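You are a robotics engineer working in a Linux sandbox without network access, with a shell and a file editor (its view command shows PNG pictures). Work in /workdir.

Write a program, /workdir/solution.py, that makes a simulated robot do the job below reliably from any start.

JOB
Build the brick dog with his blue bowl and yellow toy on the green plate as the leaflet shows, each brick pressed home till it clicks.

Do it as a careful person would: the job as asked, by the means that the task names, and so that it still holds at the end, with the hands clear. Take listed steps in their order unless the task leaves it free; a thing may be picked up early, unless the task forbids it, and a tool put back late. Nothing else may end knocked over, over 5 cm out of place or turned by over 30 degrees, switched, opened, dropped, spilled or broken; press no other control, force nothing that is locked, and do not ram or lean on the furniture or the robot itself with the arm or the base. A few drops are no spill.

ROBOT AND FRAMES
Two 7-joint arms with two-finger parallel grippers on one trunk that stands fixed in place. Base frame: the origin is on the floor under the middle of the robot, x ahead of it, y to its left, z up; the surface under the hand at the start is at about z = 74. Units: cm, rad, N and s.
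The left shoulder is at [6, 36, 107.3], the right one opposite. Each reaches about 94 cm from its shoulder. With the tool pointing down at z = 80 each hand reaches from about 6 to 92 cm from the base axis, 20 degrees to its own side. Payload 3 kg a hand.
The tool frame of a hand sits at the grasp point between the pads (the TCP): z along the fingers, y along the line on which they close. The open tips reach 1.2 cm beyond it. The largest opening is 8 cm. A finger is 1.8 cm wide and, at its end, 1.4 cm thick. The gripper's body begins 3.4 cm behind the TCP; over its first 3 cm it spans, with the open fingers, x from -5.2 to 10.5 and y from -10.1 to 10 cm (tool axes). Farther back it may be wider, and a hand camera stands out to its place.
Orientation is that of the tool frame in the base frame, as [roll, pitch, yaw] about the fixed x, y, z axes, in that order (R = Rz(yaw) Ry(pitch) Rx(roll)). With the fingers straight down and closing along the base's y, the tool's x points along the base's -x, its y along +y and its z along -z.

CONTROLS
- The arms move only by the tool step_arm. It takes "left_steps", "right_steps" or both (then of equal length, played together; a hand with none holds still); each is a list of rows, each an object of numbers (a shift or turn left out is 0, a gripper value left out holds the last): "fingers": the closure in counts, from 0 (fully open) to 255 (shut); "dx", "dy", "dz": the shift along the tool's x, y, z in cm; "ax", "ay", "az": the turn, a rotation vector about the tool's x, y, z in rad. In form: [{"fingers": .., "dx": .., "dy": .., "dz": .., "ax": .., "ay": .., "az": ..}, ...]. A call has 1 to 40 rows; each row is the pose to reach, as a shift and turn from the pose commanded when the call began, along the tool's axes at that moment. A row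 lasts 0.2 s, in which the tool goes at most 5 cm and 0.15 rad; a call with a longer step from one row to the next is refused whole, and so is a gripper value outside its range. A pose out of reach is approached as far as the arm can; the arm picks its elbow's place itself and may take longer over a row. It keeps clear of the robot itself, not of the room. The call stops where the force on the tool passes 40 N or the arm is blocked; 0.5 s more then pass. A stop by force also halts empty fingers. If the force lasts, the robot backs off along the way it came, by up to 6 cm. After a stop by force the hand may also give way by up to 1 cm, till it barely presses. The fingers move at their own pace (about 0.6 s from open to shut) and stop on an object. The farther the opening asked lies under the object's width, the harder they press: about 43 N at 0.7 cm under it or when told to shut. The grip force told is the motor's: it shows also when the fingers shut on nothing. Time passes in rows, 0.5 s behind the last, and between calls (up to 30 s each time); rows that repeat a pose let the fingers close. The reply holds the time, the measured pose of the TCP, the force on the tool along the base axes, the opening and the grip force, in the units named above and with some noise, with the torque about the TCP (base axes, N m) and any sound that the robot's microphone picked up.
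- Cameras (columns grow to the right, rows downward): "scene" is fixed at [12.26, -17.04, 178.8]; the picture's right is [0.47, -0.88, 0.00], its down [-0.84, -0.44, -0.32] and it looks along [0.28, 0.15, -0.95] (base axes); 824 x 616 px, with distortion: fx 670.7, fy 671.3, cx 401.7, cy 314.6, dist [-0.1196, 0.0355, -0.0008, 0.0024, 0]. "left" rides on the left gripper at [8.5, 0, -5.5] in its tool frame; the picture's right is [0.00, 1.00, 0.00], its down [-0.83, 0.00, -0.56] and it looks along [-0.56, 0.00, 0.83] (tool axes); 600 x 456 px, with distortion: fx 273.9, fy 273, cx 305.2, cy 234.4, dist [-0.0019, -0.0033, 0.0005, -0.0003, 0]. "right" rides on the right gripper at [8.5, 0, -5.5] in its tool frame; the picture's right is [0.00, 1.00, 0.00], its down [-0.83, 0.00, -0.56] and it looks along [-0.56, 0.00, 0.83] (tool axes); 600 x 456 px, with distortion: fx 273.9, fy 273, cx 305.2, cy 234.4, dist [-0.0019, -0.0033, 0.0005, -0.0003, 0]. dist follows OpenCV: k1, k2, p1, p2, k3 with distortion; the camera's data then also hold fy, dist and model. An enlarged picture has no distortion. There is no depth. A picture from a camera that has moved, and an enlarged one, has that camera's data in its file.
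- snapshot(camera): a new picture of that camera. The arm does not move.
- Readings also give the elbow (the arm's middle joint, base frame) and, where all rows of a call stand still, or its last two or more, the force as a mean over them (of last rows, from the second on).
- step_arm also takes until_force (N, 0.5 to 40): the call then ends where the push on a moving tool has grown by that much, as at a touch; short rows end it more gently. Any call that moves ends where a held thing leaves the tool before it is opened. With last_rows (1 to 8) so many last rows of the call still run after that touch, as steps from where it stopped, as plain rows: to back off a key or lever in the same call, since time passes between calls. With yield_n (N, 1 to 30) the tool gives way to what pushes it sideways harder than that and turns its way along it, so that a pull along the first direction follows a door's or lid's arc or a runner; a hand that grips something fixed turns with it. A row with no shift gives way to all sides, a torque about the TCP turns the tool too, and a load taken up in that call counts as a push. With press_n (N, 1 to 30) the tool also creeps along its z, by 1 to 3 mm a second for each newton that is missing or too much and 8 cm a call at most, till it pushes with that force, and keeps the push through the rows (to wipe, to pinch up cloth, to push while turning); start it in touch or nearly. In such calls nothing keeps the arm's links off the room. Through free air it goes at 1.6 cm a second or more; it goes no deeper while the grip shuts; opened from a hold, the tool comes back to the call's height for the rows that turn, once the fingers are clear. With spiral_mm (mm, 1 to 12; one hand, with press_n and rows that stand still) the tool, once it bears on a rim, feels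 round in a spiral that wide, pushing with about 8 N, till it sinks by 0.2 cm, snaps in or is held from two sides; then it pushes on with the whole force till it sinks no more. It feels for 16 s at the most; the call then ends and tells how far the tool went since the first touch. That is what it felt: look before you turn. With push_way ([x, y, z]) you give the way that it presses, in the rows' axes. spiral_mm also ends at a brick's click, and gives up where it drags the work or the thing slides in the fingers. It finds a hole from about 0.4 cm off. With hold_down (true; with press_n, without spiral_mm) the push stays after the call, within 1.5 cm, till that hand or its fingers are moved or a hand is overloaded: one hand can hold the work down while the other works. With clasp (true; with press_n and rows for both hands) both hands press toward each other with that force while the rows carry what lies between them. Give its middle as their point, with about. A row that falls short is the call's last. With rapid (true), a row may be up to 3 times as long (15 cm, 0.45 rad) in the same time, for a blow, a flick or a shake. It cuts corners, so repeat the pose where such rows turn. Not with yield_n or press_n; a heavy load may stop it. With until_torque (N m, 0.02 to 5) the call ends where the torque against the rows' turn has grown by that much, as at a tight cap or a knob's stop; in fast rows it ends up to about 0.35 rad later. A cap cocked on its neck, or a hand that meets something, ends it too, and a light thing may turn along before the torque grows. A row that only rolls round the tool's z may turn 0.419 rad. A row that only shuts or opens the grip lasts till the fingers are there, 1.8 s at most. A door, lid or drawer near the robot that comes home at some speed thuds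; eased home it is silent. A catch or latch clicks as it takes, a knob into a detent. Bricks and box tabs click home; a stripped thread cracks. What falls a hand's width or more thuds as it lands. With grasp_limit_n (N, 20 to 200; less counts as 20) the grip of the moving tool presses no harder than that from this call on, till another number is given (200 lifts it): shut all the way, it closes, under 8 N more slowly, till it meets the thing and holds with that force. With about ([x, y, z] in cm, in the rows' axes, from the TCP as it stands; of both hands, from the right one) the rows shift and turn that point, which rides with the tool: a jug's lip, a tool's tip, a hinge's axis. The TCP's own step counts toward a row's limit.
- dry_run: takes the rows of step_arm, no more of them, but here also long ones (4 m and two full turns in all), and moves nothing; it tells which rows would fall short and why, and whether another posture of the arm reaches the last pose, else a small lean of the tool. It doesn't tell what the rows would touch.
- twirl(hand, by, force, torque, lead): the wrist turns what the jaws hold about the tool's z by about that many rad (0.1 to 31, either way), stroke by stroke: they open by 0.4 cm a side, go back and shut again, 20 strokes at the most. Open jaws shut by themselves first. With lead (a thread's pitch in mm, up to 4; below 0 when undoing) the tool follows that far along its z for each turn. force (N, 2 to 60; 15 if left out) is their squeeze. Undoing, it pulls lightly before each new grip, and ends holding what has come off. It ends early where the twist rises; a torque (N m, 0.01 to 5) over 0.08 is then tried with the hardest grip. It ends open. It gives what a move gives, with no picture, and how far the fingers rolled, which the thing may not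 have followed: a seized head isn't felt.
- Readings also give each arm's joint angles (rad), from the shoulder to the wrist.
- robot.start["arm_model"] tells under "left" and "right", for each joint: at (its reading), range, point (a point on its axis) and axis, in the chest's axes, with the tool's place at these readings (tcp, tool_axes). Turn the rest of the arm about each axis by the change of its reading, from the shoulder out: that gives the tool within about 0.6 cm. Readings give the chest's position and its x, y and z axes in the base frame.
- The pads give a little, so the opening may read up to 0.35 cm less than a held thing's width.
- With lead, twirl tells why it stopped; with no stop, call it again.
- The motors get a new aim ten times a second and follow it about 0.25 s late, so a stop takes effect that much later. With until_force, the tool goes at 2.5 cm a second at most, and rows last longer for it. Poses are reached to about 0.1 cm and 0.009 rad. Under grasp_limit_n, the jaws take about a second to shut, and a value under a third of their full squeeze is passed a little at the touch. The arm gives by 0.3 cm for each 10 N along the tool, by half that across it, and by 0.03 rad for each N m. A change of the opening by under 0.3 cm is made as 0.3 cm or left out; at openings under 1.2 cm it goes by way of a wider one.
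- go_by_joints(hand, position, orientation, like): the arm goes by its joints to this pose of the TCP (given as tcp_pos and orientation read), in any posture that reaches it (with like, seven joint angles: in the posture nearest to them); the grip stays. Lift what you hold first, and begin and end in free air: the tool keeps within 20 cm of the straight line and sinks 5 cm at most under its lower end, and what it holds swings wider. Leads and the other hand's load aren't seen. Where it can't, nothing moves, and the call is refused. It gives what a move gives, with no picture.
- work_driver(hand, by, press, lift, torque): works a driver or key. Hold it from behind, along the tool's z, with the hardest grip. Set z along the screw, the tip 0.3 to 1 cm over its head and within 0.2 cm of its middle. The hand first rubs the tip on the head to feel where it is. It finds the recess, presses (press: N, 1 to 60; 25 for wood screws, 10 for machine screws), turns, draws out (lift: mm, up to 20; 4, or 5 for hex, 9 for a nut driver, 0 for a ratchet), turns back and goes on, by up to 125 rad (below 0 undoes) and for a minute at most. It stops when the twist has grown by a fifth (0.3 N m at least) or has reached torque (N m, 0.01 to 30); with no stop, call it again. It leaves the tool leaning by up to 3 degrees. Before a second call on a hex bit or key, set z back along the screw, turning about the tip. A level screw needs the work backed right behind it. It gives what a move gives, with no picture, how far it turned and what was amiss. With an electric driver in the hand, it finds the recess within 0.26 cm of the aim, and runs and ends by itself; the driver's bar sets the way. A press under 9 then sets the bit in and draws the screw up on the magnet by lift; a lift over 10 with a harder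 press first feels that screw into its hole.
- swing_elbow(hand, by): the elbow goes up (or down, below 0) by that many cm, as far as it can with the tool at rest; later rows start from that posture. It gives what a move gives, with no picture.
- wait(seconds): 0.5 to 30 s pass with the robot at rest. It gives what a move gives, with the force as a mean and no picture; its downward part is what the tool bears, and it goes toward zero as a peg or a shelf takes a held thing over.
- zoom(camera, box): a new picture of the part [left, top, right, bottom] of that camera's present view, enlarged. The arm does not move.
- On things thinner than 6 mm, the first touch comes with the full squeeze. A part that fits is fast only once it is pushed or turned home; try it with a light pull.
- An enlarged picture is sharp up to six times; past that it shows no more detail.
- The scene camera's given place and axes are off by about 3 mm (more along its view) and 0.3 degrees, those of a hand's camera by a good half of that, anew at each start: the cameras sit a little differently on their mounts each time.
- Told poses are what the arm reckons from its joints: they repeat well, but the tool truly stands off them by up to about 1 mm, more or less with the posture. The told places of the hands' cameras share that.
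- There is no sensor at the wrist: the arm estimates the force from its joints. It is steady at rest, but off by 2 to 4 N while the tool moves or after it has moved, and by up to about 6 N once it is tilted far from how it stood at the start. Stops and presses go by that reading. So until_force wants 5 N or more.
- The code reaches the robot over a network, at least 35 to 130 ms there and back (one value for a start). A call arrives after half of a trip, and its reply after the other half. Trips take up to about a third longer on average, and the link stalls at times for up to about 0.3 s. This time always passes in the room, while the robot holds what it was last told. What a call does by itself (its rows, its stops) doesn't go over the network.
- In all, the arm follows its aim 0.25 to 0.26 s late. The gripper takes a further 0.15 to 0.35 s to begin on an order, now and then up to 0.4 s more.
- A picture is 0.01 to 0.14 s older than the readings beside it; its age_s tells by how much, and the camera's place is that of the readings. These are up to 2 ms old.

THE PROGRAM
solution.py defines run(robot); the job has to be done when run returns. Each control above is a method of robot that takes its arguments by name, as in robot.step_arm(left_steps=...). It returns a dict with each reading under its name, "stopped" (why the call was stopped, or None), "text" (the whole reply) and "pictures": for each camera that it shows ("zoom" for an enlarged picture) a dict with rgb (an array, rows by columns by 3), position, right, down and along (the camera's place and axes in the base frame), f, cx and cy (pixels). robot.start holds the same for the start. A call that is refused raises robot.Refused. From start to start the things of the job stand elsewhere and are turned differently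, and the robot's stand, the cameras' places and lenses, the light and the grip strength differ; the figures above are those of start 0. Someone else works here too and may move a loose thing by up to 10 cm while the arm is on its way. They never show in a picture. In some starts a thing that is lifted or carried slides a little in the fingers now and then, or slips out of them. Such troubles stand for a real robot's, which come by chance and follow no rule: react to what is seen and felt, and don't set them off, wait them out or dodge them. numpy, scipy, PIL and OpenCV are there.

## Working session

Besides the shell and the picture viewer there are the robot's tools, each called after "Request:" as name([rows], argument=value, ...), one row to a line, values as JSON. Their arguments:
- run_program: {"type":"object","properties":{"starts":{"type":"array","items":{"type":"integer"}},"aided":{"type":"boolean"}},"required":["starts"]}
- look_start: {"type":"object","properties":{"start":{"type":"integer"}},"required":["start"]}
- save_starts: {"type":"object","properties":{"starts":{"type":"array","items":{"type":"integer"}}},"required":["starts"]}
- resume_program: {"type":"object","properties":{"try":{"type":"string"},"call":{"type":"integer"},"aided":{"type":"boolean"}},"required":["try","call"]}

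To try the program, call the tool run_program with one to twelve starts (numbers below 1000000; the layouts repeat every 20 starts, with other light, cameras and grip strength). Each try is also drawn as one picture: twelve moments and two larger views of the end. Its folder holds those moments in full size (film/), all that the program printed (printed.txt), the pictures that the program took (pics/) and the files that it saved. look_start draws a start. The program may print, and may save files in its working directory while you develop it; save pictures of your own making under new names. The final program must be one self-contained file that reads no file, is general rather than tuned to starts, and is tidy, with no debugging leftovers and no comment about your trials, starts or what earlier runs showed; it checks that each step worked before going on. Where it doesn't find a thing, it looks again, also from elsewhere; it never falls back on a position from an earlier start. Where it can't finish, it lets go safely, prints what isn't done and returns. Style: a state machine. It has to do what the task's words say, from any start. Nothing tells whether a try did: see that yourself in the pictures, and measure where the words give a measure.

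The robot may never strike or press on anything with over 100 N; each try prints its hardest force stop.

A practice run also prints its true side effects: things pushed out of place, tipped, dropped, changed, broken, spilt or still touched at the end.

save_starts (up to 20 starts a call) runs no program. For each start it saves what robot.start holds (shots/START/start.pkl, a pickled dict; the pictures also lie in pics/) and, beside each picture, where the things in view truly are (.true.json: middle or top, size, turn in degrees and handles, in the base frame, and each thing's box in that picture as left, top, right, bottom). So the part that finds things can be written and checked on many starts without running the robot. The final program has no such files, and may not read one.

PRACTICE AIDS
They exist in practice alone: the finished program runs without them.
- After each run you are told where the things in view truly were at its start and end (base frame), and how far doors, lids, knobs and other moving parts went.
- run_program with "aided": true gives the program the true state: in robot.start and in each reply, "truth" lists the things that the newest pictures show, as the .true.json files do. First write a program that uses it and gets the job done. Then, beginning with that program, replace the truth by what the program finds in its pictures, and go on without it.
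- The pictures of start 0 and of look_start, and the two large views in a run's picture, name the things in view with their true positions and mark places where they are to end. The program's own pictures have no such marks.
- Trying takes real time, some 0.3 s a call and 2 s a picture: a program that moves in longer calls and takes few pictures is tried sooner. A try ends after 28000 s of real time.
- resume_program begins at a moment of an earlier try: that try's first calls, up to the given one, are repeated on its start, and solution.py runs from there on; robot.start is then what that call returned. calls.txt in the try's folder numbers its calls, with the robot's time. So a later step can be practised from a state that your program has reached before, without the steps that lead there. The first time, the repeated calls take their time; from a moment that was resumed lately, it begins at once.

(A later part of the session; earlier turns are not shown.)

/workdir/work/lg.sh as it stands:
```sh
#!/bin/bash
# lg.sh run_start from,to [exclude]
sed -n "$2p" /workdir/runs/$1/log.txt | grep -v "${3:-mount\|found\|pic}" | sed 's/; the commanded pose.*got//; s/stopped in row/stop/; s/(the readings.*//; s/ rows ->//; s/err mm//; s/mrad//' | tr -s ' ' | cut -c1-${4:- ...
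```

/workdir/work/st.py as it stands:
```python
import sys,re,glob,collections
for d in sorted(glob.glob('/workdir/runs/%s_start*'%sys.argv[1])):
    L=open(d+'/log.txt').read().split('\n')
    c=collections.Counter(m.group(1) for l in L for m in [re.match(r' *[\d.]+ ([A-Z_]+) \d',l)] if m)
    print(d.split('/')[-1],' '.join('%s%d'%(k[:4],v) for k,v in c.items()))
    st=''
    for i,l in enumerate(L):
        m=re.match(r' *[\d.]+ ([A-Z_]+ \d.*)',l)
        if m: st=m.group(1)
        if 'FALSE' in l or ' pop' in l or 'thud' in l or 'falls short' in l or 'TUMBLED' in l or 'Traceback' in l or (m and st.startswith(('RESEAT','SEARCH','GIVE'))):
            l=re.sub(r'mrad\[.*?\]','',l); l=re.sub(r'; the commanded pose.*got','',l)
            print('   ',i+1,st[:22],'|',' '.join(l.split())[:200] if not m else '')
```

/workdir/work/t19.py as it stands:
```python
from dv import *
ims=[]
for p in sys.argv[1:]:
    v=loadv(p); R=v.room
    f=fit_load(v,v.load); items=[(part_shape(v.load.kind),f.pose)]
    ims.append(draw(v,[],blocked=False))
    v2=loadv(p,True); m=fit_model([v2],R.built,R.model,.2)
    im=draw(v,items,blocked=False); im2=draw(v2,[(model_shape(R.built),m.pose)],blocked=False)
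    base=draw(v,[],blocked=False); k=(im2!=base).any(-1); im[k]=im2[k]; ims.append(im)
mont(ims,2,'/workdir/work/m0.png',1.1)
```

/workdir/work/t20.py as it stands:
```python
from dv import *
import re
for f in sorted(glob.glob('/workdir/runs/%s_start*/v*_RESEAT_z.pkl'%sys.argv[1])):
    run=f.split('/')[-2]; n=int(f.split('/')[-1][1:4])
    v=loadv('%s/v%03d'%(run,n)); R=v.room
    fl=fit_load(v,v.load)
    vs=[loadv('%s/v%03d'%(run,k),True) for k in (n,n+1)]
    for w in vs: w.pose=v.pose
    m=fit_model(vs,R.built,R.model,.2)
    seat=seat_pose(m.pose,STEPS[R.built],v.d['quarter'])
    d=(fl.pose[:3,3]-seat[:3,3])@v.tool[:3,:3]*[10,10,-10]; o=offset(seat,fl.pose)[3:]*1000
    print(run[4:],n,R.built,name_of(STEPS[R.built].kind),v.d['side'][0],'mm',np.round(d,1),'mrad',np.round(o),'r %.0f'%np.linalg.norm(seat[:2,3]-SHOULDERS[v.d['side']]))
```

```bash
cd /workdir && n=$(grep -n "VERIFY 9" runs/016_start10/log.txt | cut -d: -f1); work/lg.sh 016_start10 $((n+4)),$((n+400)) "mount\|found\|model\|rows\|pic" 100 | grep -v "SEARCH\|CHOOSE" | head -24; grep -c "red 2x2 plate \[" runs/016_start10/log.txt; echo; python work/st.py 016 | sed -n '/016_start11/,/016_start13/p' | grep -v "RESEAT" | cut -c1-150 | head -20;  grep "RESEAT" runs/016_start11/log.txt | grep -v pic | awk '{printf "%s ",$3}'
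```

```text
 342.1 + brown 2x2 brick [66.73 17.59 73.97 y5.4] 0.90 
 351.5 + lump [ 4.24 18.61] [30.01 -9.18 74.00 y0.0] 0.00 
 353.3 + black 1x2 plate [60.19 22.33 74.00 y17.2] 0.84 
 355.5 + lump [ 4.3 26.61] [29.77 -8.35 74.00 y0.0] 0.00 
 357.3 + black 1x2 plate [60.22 22.39 74.00 y17.3] 0.84 
 359.5 + lump [ 4.32 37.83] [29.54 -7.33 74.00 y0.0] 0.00 
 361.4 + black 1x2 plate [60.18 22.33 73.99 y17.3] 0.85 
 369.1 + lump [ 4.1 35.38] [29.00 -3.05 74.00 y0.0] 0.00 
 371.0 SURVEY 10 red 2x2 plate
 382.2 + beige 2x3 brick [37.21 18.11 74.02 y177.9] 0.97 
 382.2 + white 1x2 plate [40.80 -17.84 73.99 y6.2] 0.94 
 382.2 + black 1x2 brick [54.35 48.56 73.99 y153.7] 0.85 
 382.2 + black 1x2 plate [59.76 22.70 74.00 y17.4] 0.85 
 382.2 + brown 1x2 brick [60.79 11.15 73.99 y58.7] 0.89 
 382.2 + lump [5.27 3.6 ] [66.68 17.34 74.00 y0.0] 0.00 
 382.2 + black 1x2 plate [60.34 22.71 74.00 y17.1] 0.81 
 389.3 + black 1x2 brick [54.21 48.32 73.99 y153.7] 0.87 
 389.3 + black 1x2 plate [59.73 22.59 74.00 y18.1] 0.83 
 392.9 + white 1x2 plate [41.39 -17.90 74.01 y6.0] 0.96 
 392.9 things Counter({'beige 2x3 brick': 1, 'brown 1x2 brick': 1, 'lump': 1, 'black 1x2 brick': 1, 
 394.3 + black 1x2 plate [59.71 22.65 73.99 y18.0] 0.82 
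 397.9 + brown 2x2 brick [66.74 17.57 73.96 y5.5] 0.87 
 397.9 + brown 2x2 brick [66.73 17.56 73.95 y5.4] 0.87 
 401.6 SURVEY 10 red 2x2 plate
0

016_start11 SURV1 CHOO24 APPR25 GRAS24 CARR23 ALIG20 PRES31 VERI14 PRIN14 SEAR3 SET_7 RESE17 GIVE1
    179 CARRY 2 yellow 2x2 bri | 103.0 r 12 rows -> [ 50.12 -33.71 82.44] h6 err mm[ 75.8 149.3 24.9] F [0.1, 1.1, -0.3] o 0.0 stopped in row 7 (right
    181 SEARCH 2 yellow 2x2 br | 
    405 PRESS 6 brown 2x4 bric | 233.3 r 4 rows -> [ 36.96 -31.68 78.33] h6 err mm[-1.6 0.8 -5.9] F [-2.7, -0.9, 3.8] o 3.12 click stopped in row 4 (r
    556 GRASP 9 black 2x2 plat | 348.1 r 4 rows -> [31.57 6.19 79.34] h99 err mm[ 0.5 -0.2 -0.5] F [0.8, -0.2, -2.9] o 0.0 stopped in row 4 (right han
    559 SEARCH 9 black 2x2 pla | 
    627 CARRY 10 red 2x2 plate | 394.9 r 6 rows -> [ 44.99 -30.86 86.45] h6 err mm[-11.6 -25.6 17.4] F [0.3, 0.4, 0.1] o 0.0 stopped in row 5 (right h
    629 SEARCH 10 red 2x2 plat | 
    880 PRESS 14 black 1x2 pla | 559.1 r 2 rows -> [ 47.44 -30.7 83.04] h6 err mm[-1. 0.1 -3.1] F [1.4, -0.1, 10.7] o 3.12 pop
    906 PRESS 14 black 1x2 pla | 574.0 r 2 rows -> [ 47.49 -30.7 82.99] h6 err mm[-1.1 -0.2 -3.1] F [0.3, -1.4, 10.5] o 3.12 pop
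    1158 PRESS 14 black 1x2 pla | 716.6 r 2 rows -> [ 47.27 -30.74 83.09] h6 err mm[-0.9 0. -3.2] F [-0.5, -1.0, 11.4] o 3.12 pop
    1169 PRESS 14 black 1x2 pla | 722.0 r 4 rows -> [ 47.36 -30.71 83.16] h6 err mm[-0.9 -0.2 -2.6] F [0.3, 0.7, 6.9] o 3.12 click, pop
    1301 GIVE_UP 14 black 1x2 p | 
016_start13 SURV1 CHOO35 APPR26 GRAS19 CARR18 ALIG17 PRES25 VERI17 PRIN17 SEAR12 SET_1 RESE8 FINI1
14 14 14 14 14 14 14 14 14 14 14 14 14 14 14 14 14 
```

```bash
cd /workdir/work && python t20.py 016 | awk '{$1=$1};1' | sed 's/start//; s/brick/B/; s/plate/P/'
```

```text
11 174 14 black 1x2 P r mm [0.2 0.2 3.3] mrad [-2. -2. -0.] r 42
11 176 14 black 1x2 P r mm [-0.9 -0.2 3.2] mrad [-1. -1. -1.] r 42
11 178 14 black 1x2 P r mm [-0.1 0. 3.2] mrad [4. 3. 1.] r 42
11 180 14 black 1x2 P r mm [-1.6 -0. 2.9] mrad [ 1. -0. 1.] r 42
11 191 14 black 1x2 P r mm [ 0.4 -0.2 3.4] mrad [-0. 3. -0.] r 42
11 193 14 black 1x2 P r mm [-0.3 0.2 3.3] mrad [ 1. -3. -1.] r 42
11 195 14 black 1x2 P r mm [ 0.2 -0. 3.3] mrad [-2. -3. 0.] r 42
11 197 14 black 1x2 P r mm [0.1 0.2 3.8] mrad [ 0. -4. -0.] r 42
11 208 14 black 1x2 P r mm [ 0.3 -0. 4. ] mrad [ 0. 2. -0.] r 42
11 210 14 black 1x2 P r mm [0.4 0.3 4.4] mrad [-0. 2. -0.] r 42
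11 212 14 black 1x2 P r mm [1. 0.1 4.3] mrad [ 0. 1. -1.] r 42
11 214 14 black 1x2 P r mm [-1.2 0. 2.7] mrad [ 1. 0. -1.] r 42
11 225 14 black 1x2 P r mm [ 0.4 -0.5 4.1] mrad [ 0. 1. -3.] r 42
11 227 14 black 1x2 P r mm [-0.1 -0.3 4.2] mrad [ 2. -0. 5.] r 42
11 229 14 black 1x2 P r mm [0.4 0.1 4.3] mrad [ 1. 0. -4.] r 42
11 231 14 black 1x2 P r mm [-1. -0.2 3.9] mrad [ 1. -1. -4.] r 42
11 249 14 black 1x2 P r mm [ 0.4 -0.1 4.4] mrad [-3. 1. -1.] r 42
13 122 4 orange 2x2 P r mm [-0.5 0.1 3. ] mrad [-0. -1. -1.] r 37
13 132 5 brown 2x8 P r mm [-0.3 -0.2 4.8] mrad [-1. -1. 4.] r 47
13 134 5 brown 2x8 P r mm [ 0.1 -0.7 4.7] mrad [-1. -2. -5.] r 47
13 136 5 brown 2x8 P r mm [ 0.7 -0.3 4.5] mrad [ 4. -7. -3.] r 47
13 203 13 white 1x2 P r mm [0.5 0. 4. ] mrad [1. 1. 2.] r 53
13 235 16 black 1x2 B l mm [ 0.7 -0.4 3.6] mrad [2. 2. 2.] r 64
13 237 16 black 1x2 B l mm [-0.1 0.2 3.6] mrad [2. 2. 1.] r 64
13 239 16 black 1x2 B l mm [ 0.6 -0.3 3.4] mrad [ 2. -2. 0.] r 64
14 111 9 black 2x2 P r mm [ 0.3 -0. 4.1] mrad [-2. 4. -2.] r 47
18 40 0 white 2x2 B r mm [ 0.2 -0.2 4.2] mrad [-1. 1. 2.] r 45
18 84 5 brown 2x8 P r mm [-0.2 -1.3 4.3] mrad [-3. 2. 5.] r 46
19 95 6 brown 2x4 B r mm [1.4 0.1 5.1] mrad [ 1. 2. -7.] r 52
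19 97 6 brown 2x4 B r mm [ 0.5 -0.3 5.1] mrad [-1. -2. 2.] r 52
19 99 6 brown 2x4 B r mm [ 2.5 -0.8 4.6] mrad [ 2. -1. -4.] r 52
19 159 13 white 1x2 P r mm [ 2.5 -0.4 4.8] mrad [-2. -5. 2.] r 50
19 176 14 black 1x2 P r mm [1.1 0.5 3.5] mrad [-0. 0. -4.] r 62
5 41 0 white 2x2 B r mm [ 2.7 -0.4 4.5] mrad [ 5. -4. 5.] r 47
5 60 2 yellow 2x2 B l mm [0.2 0.1 3.8] mrad [ 4. 1. -0.] r 62
5 62 2 yellow 2x2 B l mm [0.2 0.1 3.6] mrad [ 4. -0. 1.] r 62
5 64 2 yellow 2x2 B l mm [1.5 0.1 4.4] mrad [ 3. -3. 2.] r 62
5 66 2 yellow 2x2 B l mm [0.2 0.1 4.2] mrad [-3. 2. 5.] r 62
5 101 5 brown 2x8 P r mm [ 0.1 -0.2 2.9] mrad [-8. 38. -4.] r 50
5 156 11 brown 1x2 B l mm [0.8 0.1 4. ] mrad [-2. 0. 1.] r 66
5 175 13 white 1x2 P r mm [-0.5 -0. 3.3] mrad [-1. 1. 3.] r 46
8 90 6 brown 2x4 B l mm [ 0.2 -0.3 4.6] mrad [ 1. -0. 4.] r 57
8 92 6 brown 2x4 B l mm [ 0.7 -0.2 4.9] mrad [ 2. 0. -4.] r 57
8 97 6 brown 2x4 B l mm [-0.6 0.7 4.3] mrad [ 3. -1. 4.] r 57
8 99 6 brown 2x4 B l mm [-0.6 2. 4.4] mrad [-2. -4. 0.] r 57
9 126 11 brown 1x2 B l mm [-0.1 0.1 3.5] mrad [-0. 1. 1.] r 67
9 145 13 white 1x2 P r mm [ 0.3 -0.1 3.6] mrad [2. 1. 2.] r 55
```

```bash
cd /workdir && work/lg.sh 016_start11 852,910 "mount\|found\|pic\|model" 120 | head -44; cd work; python t19.py 016_start11/v174 016_start11/v178; python -c "
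import cv2;i=cv2.imread('m0.png');cv2.imwrite('m0.png',cv2.resize(i,None,fx=.75,fy=.75,interpolation=cv2.INTER_AREA))"
```

```text
 543.3 ALIGN 14 black 1x2 plate
 543.3 load mm[-0.3 0. 0.2] [0 0 0] sup 0.83 in hand [0.04 0.01 1.27]
 545.6 r 4 [ 47.49 -30.68 86.04] h6 [-0.2 0.2 -0.7] [ 1 -2 -3] F [0.7, -0.6, -0.3] o 3.12 
 547.3 r 5 [ 47.49 -30.68 84.04] h6 [-0.3 0.5 0.1] [ 1 -2 -3] F [0.1, 0.0, 1.3] o 3.12 until
 547.3 load mm[ 0.7 0. -0.5] [0 0 0] sup 0.84 in hand [-0.03 0. 1.32]
 547.3 PRESS 14 black 1x2 plate
 549.1 r 3 [ 47.41 -30.69 83.73] h6 [-0.2 -0.6 -0.6] [ 3 0 -1] F [0.3, 0.4, 1.5] o 3.12 
 550.6 r 4 [ 47.36 -30.7 83.19] h6 [-0.5 0.2 -1.9] [ 3 0 -1] F [0.5, 0.7, 3.9] o 3.12 
 551.6 r 2 [ 47.33 -30.7 83.06] h6 [-1. 0.2 -3. ] [ 3 -3 -1] F [1.7, 0.8, 10.3] o 3.12 
 552.7 r 2 [ 47.33 -30.7 83.04] h6 [-1. 0.2 -3.2] [ 3 -3 -1] F [1.7, 0.6, 10.1] o 3.12 
 553.8 r 2 [ 47.41 -30.69 83.33] h6 [-0.2 0.2 -0.4] [3 0 0] F [0.6, 0.4, 1.6] o 3.12 
 553.8 RESEAT 14 black 1x2 plate
 553.8 load mm[-0.2 -0. 0.1] [0 0 0] sup 0.82 in hand [-0.01 -0. 1.31]
 555.5 r 3 [ 47.41 -30.69 83.83] h6 [-0.3 -0. -0.2] [3 0 0] F [0.4, 0.1, -1.1] o 3.12 
 555.5 PRESS 14 black 1x2 plate
 556.6 r 2 [ 47.51 -30.69 83.69] h6 [ 0.4 0.1 -0.1] [ 2 -2 0] F [0.6, 0.1, -0.9] o 3.12 
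 558.0 r 4 [ 47.46 -30.7 83.15] h6 [-0.7 0.1 -2.1] [ 2 -3 0] F [-0.5, -0.2, 7.8] o 3.12 
 559.1 r 2 [ 47.44 -30.7 83.04] h6 [-1. 0.1 -3.1] [ 2 -5 -1] F [1.4, -0.1, 10.7] o 3.12 pop 
 560.1 r 2 [ 47.44 -30.7 83.03] h6 [-1.1 0.1 -3.2] [ 2 -5 -1] F [1.3, -0.2, 10.8] o 3.12 
 561.2 r 2 [ 47.51 -30.69 83.32] h6 [-0.4 -0.1 -0.4] [ 1 -2 0] F [0.2, -0.2, 1.5] o 3.12 
 561.2 RESEAT 14 black 1x2 plate
 561.2 load mm[ 0.8 0. -0.6] [0 0 0] sup 0.84 in hand [-0.01 0. 1.31]
 563.0 r 3 [ 47.51 -30.69 83.82] h6 [-0.5 -0.2 0.1] [ 1 -2 0] F [0.3, -0.3, -0.8] o 3.12 
 563.0 PRESS 14 black 1x2 plate
 564.0 r 2 [ 47.43 -30.7 83.68] h6 [ 0.1 0.2 -0.2] [ 2 -1 1] F [0.4, -0.3, -0.6] o 3.12 
 565.5 r 4 [ 47.38 -30.7 83.14] h6 [-0.6 -0. -2. ] [ 2 -1 1] F [-1.5, 0.2, 6.5] o 3.12 
 566.5 r 2 [ 47.36 -30.71 83.02] h6 [-1. -0.1 -3.1] [-1 -2 0] F [0.0, 0.0, 11.4] o 3.12 
 567.6 r 2 [ 47.35 -30.71 83.01] h6 [-1.1 -0.1 -3.2] [-1 -2 0] F [0.0, 0.0, 11.3] o 3.12 
 568.6 r 2 [ 47.43 -30.7 83.3 ] h6 [ 0. -0.1 -0.5] [-3 2 0] F [-0.2, -0.7, 1.1] o 3.12 
 568.6 RESEAT 14 black 1x2 plate
 568.6 load mm[ 1.1 0.1 -0.8] [0 0 0] sup 0.82 in hand [-0.03 0. 1.32]
 570.4 r 3 [ 47.43 -30.7 83.8 ] h6 [ 0.2 -0.2 -0.1] [-3 2 0] F [0.0, -1.7, -0.1] o 3.12 
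 570.4 PRESS 14 black 1x2 plate
 571.5 r 2 [ 47.57 -30.69 83.67] h6 [-0.1 -0.3 -0.5] [-4 3 -1] F [-1.0, -1.6, 0.3] o 3.12 
 573.0 r 4 [ 47.53 -30.7 83.13] h6 [-0.7 -0.2 -1.8] [ 0 -1 -2] F [1.0, -1.4, 7.1] o 3.12 
 574.0 r 2 [ 47.49 -30.7 82.99] h6 [-1.1 -0.2 -3.1] [ 0 -3 -1] F [0.3, -1.4, 10.5] o 3.12 pop 
 575.1 r 2 [ 47.49 -30.7 82.98] h6 [-1.1 -0.2 -3.2] [ 0 -3 -1] F [0.2, -1.4, 10.5] o 3.12 
 576.1 r 2 [ 47.57 -30.69 83.27] h6 [-0.2 -0.3 -0.3] [ 0 0 -1] F [-0.6, -0.3, 4.1] o 3.12 
 576.1 RESEAT 14 black 1x2 plate
```

View /workdir/work/m0.png

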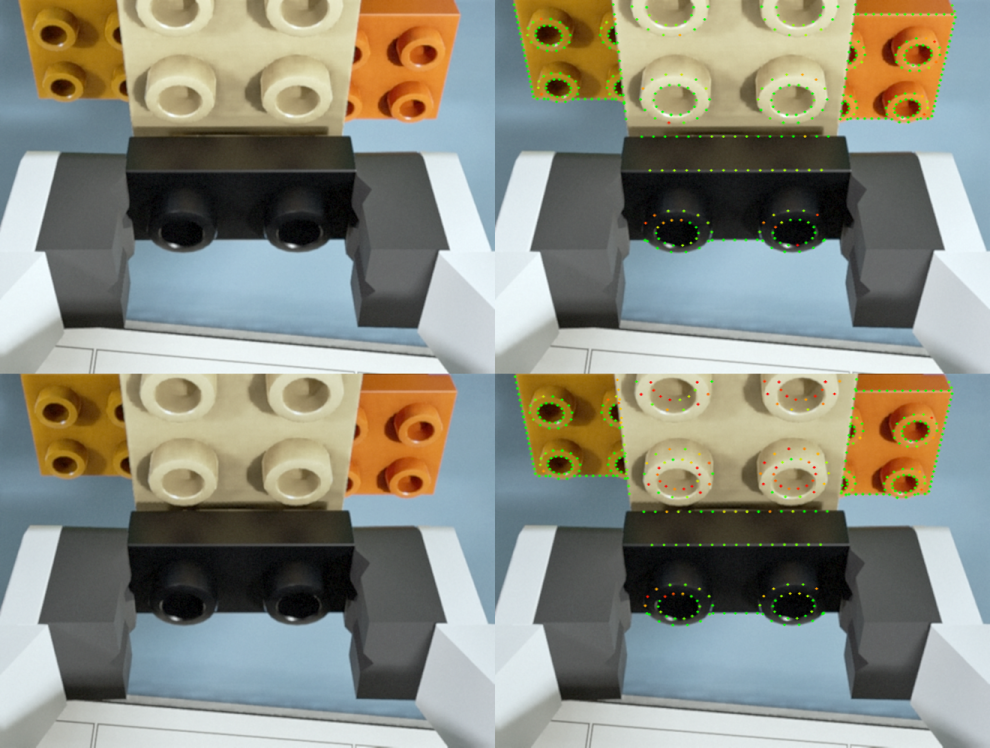

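```bash
cd /workdir && grep -n "54[3-9]\.[0-9]" runs/016_start11/calls.txt | cut -c1-110; head -3 runs/016_start11/calls.txt | cut -c1-150; grep -n "pic v17[123]" runs/016_start11/log.txt
```

```text
448:448 543.3 s step_arm
449:449 543.5 s snapshot
450:450 544.1 s zoom
451:451 545.6 s step_arm
452:452 547.3 s step_arm
453:453 547.4 s zoom
454:454 547.7 s snapshot
455:455 549.1 s step_arm
1 3.4 s step_arm
2 5.9 s step_arm
3 6.1 s snapshot
854: 543.3     pic v171_14_ALIGN_z
859: 547.3     pic v172_14_ALIGN_z
862: 547.3     pic v173_14_ALIGN
```

```bash
cd /workdir && wc -l src/*.py && ls
```

```text
  139 src/a_base.py
  118 src/b_shape.py
  176 src/c_view.py
  271 src/d_find.py
  116 src/e_model.py
  112 src/f_room.py
  198 src/g_arm.py
  110 src/h_plan.py
  502 src/i_job.py
   63 src/z_dev.py
 1805 total
__pycache__
build.sh
pics
runs
shots
solution.py
src
start0
work
```

```bash
cd /workdir && cat src/a_base.py src/g_arm.py src/z_dev.py
```

```text
"""Builds the brick dog, his bowl and his toy on the green plate.

Lengths are in cm, angles in rad, forces in N. Poses are 4x4 matrices.
"""
from collections import Counter, namedtuple
from enum import Enum, auto
from functools import lru_cache
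from itertools import product

import cv2
import numpy as np
from scipy.ndimage import distance_transform_edt
from scipy.spatial.transform import Rotation

# ---------------------------------------------------------------- the kit and the leaflet

TABLE = 74.0
PITCH = 1.6
BRICK, PLATE = 1.92, 0.64
PLAY = 0.04
STUD_HEIGHT, STUD_RADIUS, HOLE_RADIUS = 0.425, 0.47, 0.289

# A kind of part: its studs along the dog, its studs across him and its height.
Kind = namedtuple("Kind", "colour along across height")
# A part in the model: its first column and row on the plate, and the height of its underside.
Step = namedtuple("Step", "kind column row level")

BASE = Step(Kind("green", 12, 6, PLATE), 0, 0, 0.0)
STEPS = (
    Step(Kind("white", 2, 2, BRICK), 1, 2, PLATE),
    Step(Kind("white", 2, 2, BRICK), 7, 2, PLATE),
    Step(Kind("yellow", 2, 2, BRICK), 10, 0, PLATE),
    Step(Kind("blue", 2, 2, BRICK), 10, 4, PLATE),
    Step(Kind("orange", 2, 2, PLATE), 10, 4, PLATE + BRICK),
    Step(Kind("brown", 8, 2, PLATE), 1, 2, PLATE + BRICK),
    Step(Kind("brown", 4, 2, BRICK), 1, 2, 2 * PLATE + BRICK),
    Step(Kind("white", 2, 2, BRICK), 5, 2, 2 * PLATE + BRICK),
    Step(Kind("brown", 2, 2, BRICK), 7, 2, 2 * PLATE + BRICK),
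    Step(Kind("black", 2, 2, PLATE), 3, 2, 2 * PLATE + 2 * BRICK),
    Step(Kind("red", 2, 2, PLATE), 7, 2, 2 * PLATE + 2 * BRICK),
    Step(Kind("brown", 1, 2, BRICK), 1, 2, 2 * PLATE + 2 * BRICK),
    Step(Kind("beige", 3, 2, BRICK), 7, 2, 3 * PLATE + 2 * BRICK),
    Step(Kind("white", 1, 2, PLATE), 1, 2, 2 * PLATE + 3 * BRICK),
    Step(Kind("black", 1, 2, PLATE), 9, 2, 3 * PLATE + 3 * BRICK),
    Step(Kind("brown", 2, 2, BRICK), 7, 2, 3 * PLATE + 3 * BRICK),
    Step(Kind("black", 1, 2, BRICK), 7, 2, 3 * PLATE + 4 * BRICK),
)
# The nose sits on the snout's overhang, so a hard push on it levers the snout off.
SNOUT, NOSE = 12, 14
KINDS = tuple(dict.fromkeys(step.kind for step in STEPS))


def name_of(kind):
    small, large = sorted((kind.along, kind.across))
    return f"{kind.colour} {small}x{large} {'brick' if kind.height == BRICK else 'plate'}"


def size_of(kind):
    return np.array([kind.along * PITCH - PLAY, kind.across * PITCH - PLAY, kind.height])


def seat_of(step):
    """The middle of the part's underside, from the middle of the green plate's underside."""
    return np.array([(step.column + (step.kind.along - BASE.kind.along) / 2) * PITCH,
                     (step.row + (step.kind.across - BASE.kind.across) / 2) * PITCH, step.level])


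# ---------------------------------------------------------------- poses

def pose_of(position=(0, 0, 0), turn=(0, 0, 0)):
    pose = np.eye(4)
    pose[:3, :3] = Rotation.from_rotvec(turn).as_matrix()
    pose[:3, 3] = position
    return pose


def flat_pose(x, y, z, yaw):
    return pose_of((x, y, z), (0, 0, yaw))


def inverse(pose):
    result = np.eye(4)
    result[:3, :3] = pose[:3, :3].T
    result[:3, 3] = -pose[:3, :3].T @ pose[:3, 3]
    return result


def apply(pose, points):
    return np.asarray(points) @ pose[:3, :3].T + pose[:3, 3]


def offset(origin, pose):
    """The shift and the turn that lead from one pose to another, in the axes of the first."""
    relative = inverse(origin) @ pose
    return np.r_[relative[:3, 3], Rotation.from_matrix(relative[:3, :3]).as_rotvec()]


def moved(pose, change):
    return pose @ pose_of(change[:3], change[3:])


def shifted(pose, shift):
    return pose_of(shift) @ pose


def raised(pose, height):
    return shifted(pose, (0, 0, height))


def distance(pose, other):
    return float(np.linalg.norm(pose[:3, 3] - other[:3, 3]))


def yaw_of(pose):
    return float(np.arctan2(pose[1, 0], pose[0, 0]))


def levelled(pose):
    return flat_pose(*pose[:2, 3], TABLE, yaw_of(pose))


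def hand_pose(position, heading, lean=0.0):
    """The tool pointing down, its camera looking along the heading; a lean above 0 lifts the camera."""
    return pose_of(position, (0, 0, heading)) @ pose_of(turn=(0, np.pi + lean, 0))


def heading_of(tool):
    return float(np.arctan2(-tool[0, 1], tool[1, 1]))


def wrap(angle, period=2 * np.pi):
    return (angle + period / 2) % period - period / 2


def corners_of(low, high):
    return np.array([[x, y, z] for x in (low[0], high[0]) for y in (low[1], high[1])
                     for z in (low[2], high[2])], float)


# ---------------------------------------------------------------- the arms

SHOULDERS = {"left": np.array([6.0, 36.0]), "right": np.array([6.0, -36.0])}
WRIST_MIDDLE = {"left": -0.8, "right": 0.8}
WRIST_RANGE, WRIST_HEIGHT = 2.7, 20.7
ROW_SHIFT, ROW_TURN = 3.8, 0.135
# The arm's stiffness in N/cm times its reach in cm, and how far it swerves outward for each cm that it gives.
STIFFNESS, SWERVE = 1120.0, 0.25
TOUCH = 9.0


def line(start, goal, step=ROW_SHIFT):
    """The poses of a straight move, one for each row."""
    change = offset(start, goal)
    count = int(np.ceil(max(np.linalg.norm(change[:3]) / step, np.linalg.norm(change[3:]) / ROW_TURN, 1e-6)))
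    return [moved(start, change * (index + 1) / count) for index in range(count)]


class Arm:
    """One arm with its gripper and its camera."""

    def __init__(self, robot, side):
        self.robot, self.side, self.shoulder = robot, side, SHOULDERS[side]
        self.reply = robot.start
        # The pose last commanded, which rows count from, and the variance of what is known of its position.
        self.aim, self.doubt = self.tool, 0.05 ** 2
        self.load = None
        self.table_tint = None
        picture = robot.start["pictures"][side]
        self.mount = inverse(self.tool) @ camera_pose(picture)
        self.lens = View(picture, self.mount)

    @property
    def tool(self):
        turn = Rotation.from_euler("xyz", self.reply[f"{self.side}_orientation"]).as_rotvec()
        return pose_of(self.reply[f"{self.side}_tcp_pos"], turn)

    @property
    def opening(self):
        return self.reply[f"{self.side}_opening"]

    def heard(self, sound):
        return sound in str(self.reply.get("heard", ""))

    def points(self):
        """Points all over the hand and what it holds, in the tool's frame."""
        points = hand_points(self.opening)
        if self.load:
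            size = size_of(self.load.kind)
            points = np.r_[points, apply(self.load.pose, box_points(-size * [0.5, 0.5, 0], size * [0.5, 0.5, 1]))]
        return points

    # ---- reach

    def bearing(self, place):
        return np.arctan2(place[..., 1] - self.shoulder[1], place[..., 0] - self.shoulder[0])

    def wrist_turn(self, tool):
        """How far the last joint stands from the middle of its range."""
        return wrap(heading_of(tool) - self.bearing(tool[:3, 3] - WRIST_HEIGHT * tool[:3, 2]) - WRIST_MIDDLE[self.side])

    def strain(self, tool):
        """A cost for how near the pose lies to the arm's limits; infinite beyond them."""
        radius = np.linalg.norm((tool[:3, 3] - WRIST_HEIGHT * tool[:3, 2])[:2] - self.shoulder)
        turn = abs(self.wrist_turn(tool))
        if not 25.5 < radius < 79 or turn > WRIST_RANGE:
            return np.inf
        cramped = max(0, 36 - radius) * max(0, abs(wrap(self.wrist_turn(tool) + WRIST_MIDDLE[self.side])) - 2.0)
        return max(0, 29 - radius) + 0.5 * max(0, radius - 68) + 3 * max(0, turn - 2.3) + 0.4 * cramped

    def reaches(self, poses):
        return "fall short" not in self.robot.dry_run(**{f"{self.side}_steps": self._rows(poses)})["text"]

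    # ---- moves

    def _rows(self, poses, opening=None):
        rows = [dict(zip(("dx", "dy", "dz", "ax", "ay", "az"), map(float, offset(self.aim, pose)))) for pose in poses]
        if opening is not None:
            for row in rows:
                row["fingers"] = round(255 * (1 - opening / 8))
        return rows

    def play(self, poses, opening=None, pushing=False, **options):
        """Goes through the poses, one to a row. Tells whether it got to the last."""
        for first in range(0, len(poses), 20):
            part = poses[first:first + 20]
            self.reply = self.robot.step_arm(**{f"{self.side}_steps": self._rows(part, opening)}, **options)
            self.doubt += (0.003 * distance(self.aim, part[-1])) ** 2 + 0.008 ** 2
            self.aim = part[-1]
            error = offset(self.aim, self.tool)
            astray = not pushing and (np.linalg.norm(error[:3]) > 0.8 or np.linalg.norm(error[3:]) > 0.05)
            if self.reply["stopped"] or astray:
                self.aim, self.doubt = self.tool, 0.05 ** 2
                return False
            if not pushing:
                gain = self.doubt / (self.doubt + 0.03 ** 2)
                self.aim = moved(self.aim, error * np.repeat((gain, 0.2), 3))
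                self.doubt *= 1 - gain
        return True

    def go(self, goal, step=ROW_SHIFT, opening=None):
        return self.play(line(self.aim, goal, step) + [goal], opening)

    def feel(self, goal, step=0.45):
        """Goes straight to the goal, slowly, and stops at a touch."""
        return self.play(line(self.aim, goal, step), until_force=TOUCH)

    def bear_down(self, home, force, height, rocking=0.0):
        """Pushes straight down with about that force, from a touch so high over the pose. Gives the height left."""
        outward = home[:2, 3] - self.shoulder
        reach = np.linalg.norm(outward)
        first, last = self.aim[2, 3] - home[2, 3], height - force * reach / STIFFNESS
        poses = [shifted(home, (*(-SWERVE * max(0, min(height, 0.35) - level) * outward / reach), level))
                 for level in np.linspace(first, last, int(abs(first - last) / 0.2) + 2)[1:]]
        round_ = [shifted(poses[-1], rocking * spoke) for spoke in circle(6)] if rocking else []
        self.play(poses + round_ + poses[-1:], pushing=True)
        return self.tool[2, 3] - home[2, 3]

    def set_fingers(self, opening):
        self.play([self.aim], opening)

    def travel(self, goal, room, opening=None):
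        """Goes to the goal over whatever is in the way."""
        routes = [self._route(goal, room, bow) for bow in ((0, 9, 18) if room.leaflet is not None else (0,))]
        return self.play(min(routes, key=len), opening)

    def _route(self, goal, room, bow):
        """The rows of a way that bows away from the leaflet by so much and rises as far as it has to."""
        start = self.aim
        shares = np.linspace(0, 1, 48)
        places = start[:2, 3] + np.outer(shares, goal[:2, 3] - start[:2, 3])
        if bow:
            places -= bow * np.outer(np.minimum(1, 4 * np.minimum(shares, 1 - shares)), room.leaflet[:2, 0])
            shares = np.clip(2 * shares - 0.5, 0, 1)
        radii = np.linalg.norm(places - self.shoulder, axis=1, keepdims=True)
        places = self.shoulder + (places - self.shoulder) * np.maximum(1, min(31, radii[0, 0], radii[-1, 0]) / radii)
        bearings = self.bearing(places)
        turn = wrap(heading_of(goal) - bearings[-1] - WRIST_MIDDLE[self.side])
        turn -= wrap(heading_of(start) - bearings[0] - WRIST_MIDDLE[self.side])
        headings = heading_of(start) + bearings - bearings[0] + shares * turn
        first, last = (pose_of(turn=(0, 0, -heading_of(pose))) @ shifted(pose, -pose[:3, 3]) for pose in (start, goal))
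        poses = [flat_pose(*place, 0, heading) @ moved(first, share * offset(first, last))
                 for place, heading, share in zip(places, headings, shares)]
        relief, points = Relief(room, places, room.built if room.model is not None else None), self.points()
        needed = np.array([1.2 - relief.gaps(apply(pose, points), 1.6).min() for pose in poses])
        needed = np.maximum(needed, min(start[2, 3], goal[2, 3]))
        needed[0], needed[-1] = max(needed[0], start[2, 3]), max(needed[-1], goal[2, 3])
        lengths = np.array([max(distance(a, b) / ROW_SHIFT, np.linalg.norm(offset(a, b)[3:]) / ROW_TURN)
                            for a, b in zip(poses, poses[1:])])
        marks = np.r_[0, np.cumsum(lengths)]
        heights = (needed - 0.6 * ROW_SHIFT * np.abs(marks[:, None] - marks)).max(1)
        poses = [raised(pose, height) for pose, height in zip(poses, heights)]
        rows = line(start, poses[0]) + [poses[0]] if heights[0] > start[2, 3] + 0.5 else []
        for mark in np.linspace(0, marks[-1], int(np.ceil(marks[-1] + 1e-6)) + 1)[1:]:
            index = min(np.searchsorted(marks, mark, "right") - 1, len(lengths) - 1)
            share = (mark - marks[index]) / max(lengths[index], 1e-9)
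            pose = moved(poses[index], share * offset(poses[index], poses[index + 1]))
            rows += line(rows[-1] if rows else start, pose, 4.8)
        return rows + ([poses[-1]] + line(poses[-1], goal) if heights[-1] > goal[2, 3] + 0.01 else []) + [goal]

    # ---- pictures

    def view(self, points=None):
        """A new picture, enlarged round the points if any are given."""
        if points is None:
            picture = self.robot.snapshot(camera=self.side)["pictures"][self.side]
        else:
            picture = self.robot.zoom(camera=self.side, box=self._box_round(points))["pictures"]["zoom"]
        view = View(picture, self.tool @ self.mount)
        view.tool = self.tool
        return view

    def _box_round(self, points):
        self.lens.pose = self.tool @ self.mount
        size = self.lens.size
        pixels = np.clip(self.lens.project(points), 0, size)
        low, high = pixels.min(0), pixels.max(0)
        half = size / 2 * np.clip(((high - low + 30) / size).max(), 0.2, 1)
        middle = np.clip((low + high) / 2, half, size - half)
        return [int(round(value)) for value in (*(middle - half), *(middle + half))]

    def block_hand(self, view):
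        """Masks out the hand and what it holds."""
        for box in finger_boxes(self.opening):
            view.block(apply(view.tool, box))
        if self.load:
            view.block(apply(view.tool, self.load.outline), int(0.15 * view.scale_at(view.tool[:3, 3])) + 1)
        return view

    def learn_camera(self, view, seen, true):
        """Where a thing is seen off its true pose, the camera sits off its told place: this takes out half of that."""
        before = self.mount
        self.mount = moved(before, 0.5 * offset(view.pose, true @ inverse(seen) @ view.pose))
        view.pose = view.tool @ self.mount
        if self.load:
            self.load = self.load._replace(pose=self.mount @ inverse(before) @ self.load.pose)




# ================================================================ development only
import pickle as _pk, time as _time, traceback as _tb
np.set_printoptions(precision=2, suppress=True, linewidth=200)
STOP_AT = 99
_log = open("log.txt", "w", buffering=1)
_S = {"n": 0, "t": 0, "state": ""}
def L(*a): print("%6.1f" % _S["t"], *a, file=_log)
_print = print
def print(*a, **k):
    if k: return _print(*a, **k)
    L('PRINT', *a)
    if 'is home' not in a[0]: _print(*a)
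def _wrap(owner, name, after):
    get = owner.get if isinstance(owner, dict) else lambda n: getattr(owner, n)
    f = get(name)
    def g(*a, **k):
        r = f(*a, **k); after(r, *a, **k); return r
    if isinstance(owner, dict): owner[name] = g
    else: setattr(owner, name, g)
def _p(T): return "[%.2f %.2f %.2f y%.1f]" % (*T[:3, 3], np.degrees(yaw_of(T)))
def _o(o): return "mm%s mrad%s" % (np.round(o[:3] * 10, 1), np.round(o[3:] * 1000).astype(int))
def _play(r, arm, poses, opening=None, pushing=False, **k):
    q = arm.reply; _S["t"] = q["t"]
    L("   ", arm.side[0], len(poses), "rows ->", np.round(poses[-1][:3, 3], 2), "h%.0f" % np.degrees(heading_of(poses[-1])), "err", _o(offset(poses[-1], arm.tool)), "F", q[arm.side + "_wrist_force"],
      "o", arm.opening, q.get("heard") or "", q["stopped"] or "", "" if r else "FALSE", "until" if k else "")
_wrap(Arm, "play", _play)
def _view(v, arm, points=None):
    _S["n"] += 1; job = _S["job"]; room = job.room
    name = "v%03d_%d_%s%s" % (_S["n"], room.built, _S["state"], "" if points is None else "_z")
    cv2.imwrite(name + ".png", v.rgb[..., ::-1])
    _pk.dump(dict(f=v.focal, middle=v.middle, told=v.pose, correction=np.eye(4), tool=v.tool, opening=arm.opening, side=arm.side, tint=arm.table_tint,
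                  load=arm.load and (tuple(arm.load.kind), arm.load.pose), built=room.built, model=room.model, table=room.table, leaflet=room.leaflet, quarter=job.quarter,
                  things=[(t.kind and tuple(t.kind), t.pose, t.outline) for t in room.things]), open(name + ".pkl", "wb"))
    L("    pic", name)
_wrap(Arm, "view", _view)
_wrap(Arm, "reaches", lambda r, *a: r or L("    dry run: falls short"))
_wrap(Arm, "learn_camera", lambda r, arm, *a: L("    mount", np.round(arm.mount[:3, 3], 2), np.round(Rotation.from_matrix(arm.mount[:3, :3]).as_rotvec() * 1000)))
_wrap(Room, "add", lambda r, room, t: L("    +", name_of(t.kind) if t.kind else "lump %s" % np.ptp(t.outline, axis=0)[:2], _p(t.pose), "%.2f" % t.score, "" if t.upright or not t.kind else "TUMBLED", "" if r else "(not added)"))
_wrap(globals(), "fit_load", lambda r, view, l: L("    load", _o(offset(view.tool @ l.pose, r.pose)), "sup %.2f" % r.support, "in hand", np.round((inverse(view.tool) @ r.pose)[:3, 3], 2)))
_wrap(globals(), "fit_model", lambda r, views, n, g, reach: L("    model", _p(r.pose), _o(offset(g, r.pose)), "sup %.2f" % r.support))
_wrap(globals(), "find_model", lambda r, tints, n, known=None: L("    found", r and (_p(r.pose), "agree %.2f area %.0f" % colour_agreement(tints, r.pose, n))))
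_attend = Job.attend
def attend(self, state):
    _S["job"], _S["state"] = self, state.name
    if self.room.built >= STOP_AT: return State.DONE
    t = _time.process_time()
    L(state.name, self.room.built, name_of(self.step.kind) if self.room.built < len(STEPS) else "")
    try: new = _attend(self, state)
    except Exception:
        L(_tb.format_exc()); raise
    if state is State.CHOOSE and new is State.APPROACH:
        g = self.grasp_plan; L("    plan", g.arm.side, name_of(g.load.kind), "cost %.1f" % g.cost, "ready", g.load.ready, "cpu %.1f" % (_time.process_time() - t))
    if state is State.SURVEY: L("    things", Counter(name_of(t.kind) if t.kind else "lump" for t in self.room.things), "leaflet", self.room.leaflet is not None and _p(self.room.leaflet))
    return new
Job.attend = attend
_run = run
def run(robot):
    if "left" not in robot.start.get("pictures", {}) or "right" not in robot.start.get("pictures", {}):
        pics = {s: robot.snapshot(camera=s) for s in SHOULDERS}
        robot.start["pictures"] = {s: pics[s]["pictures"][s] for s in SHOULDERS}
    _run(robot)
```

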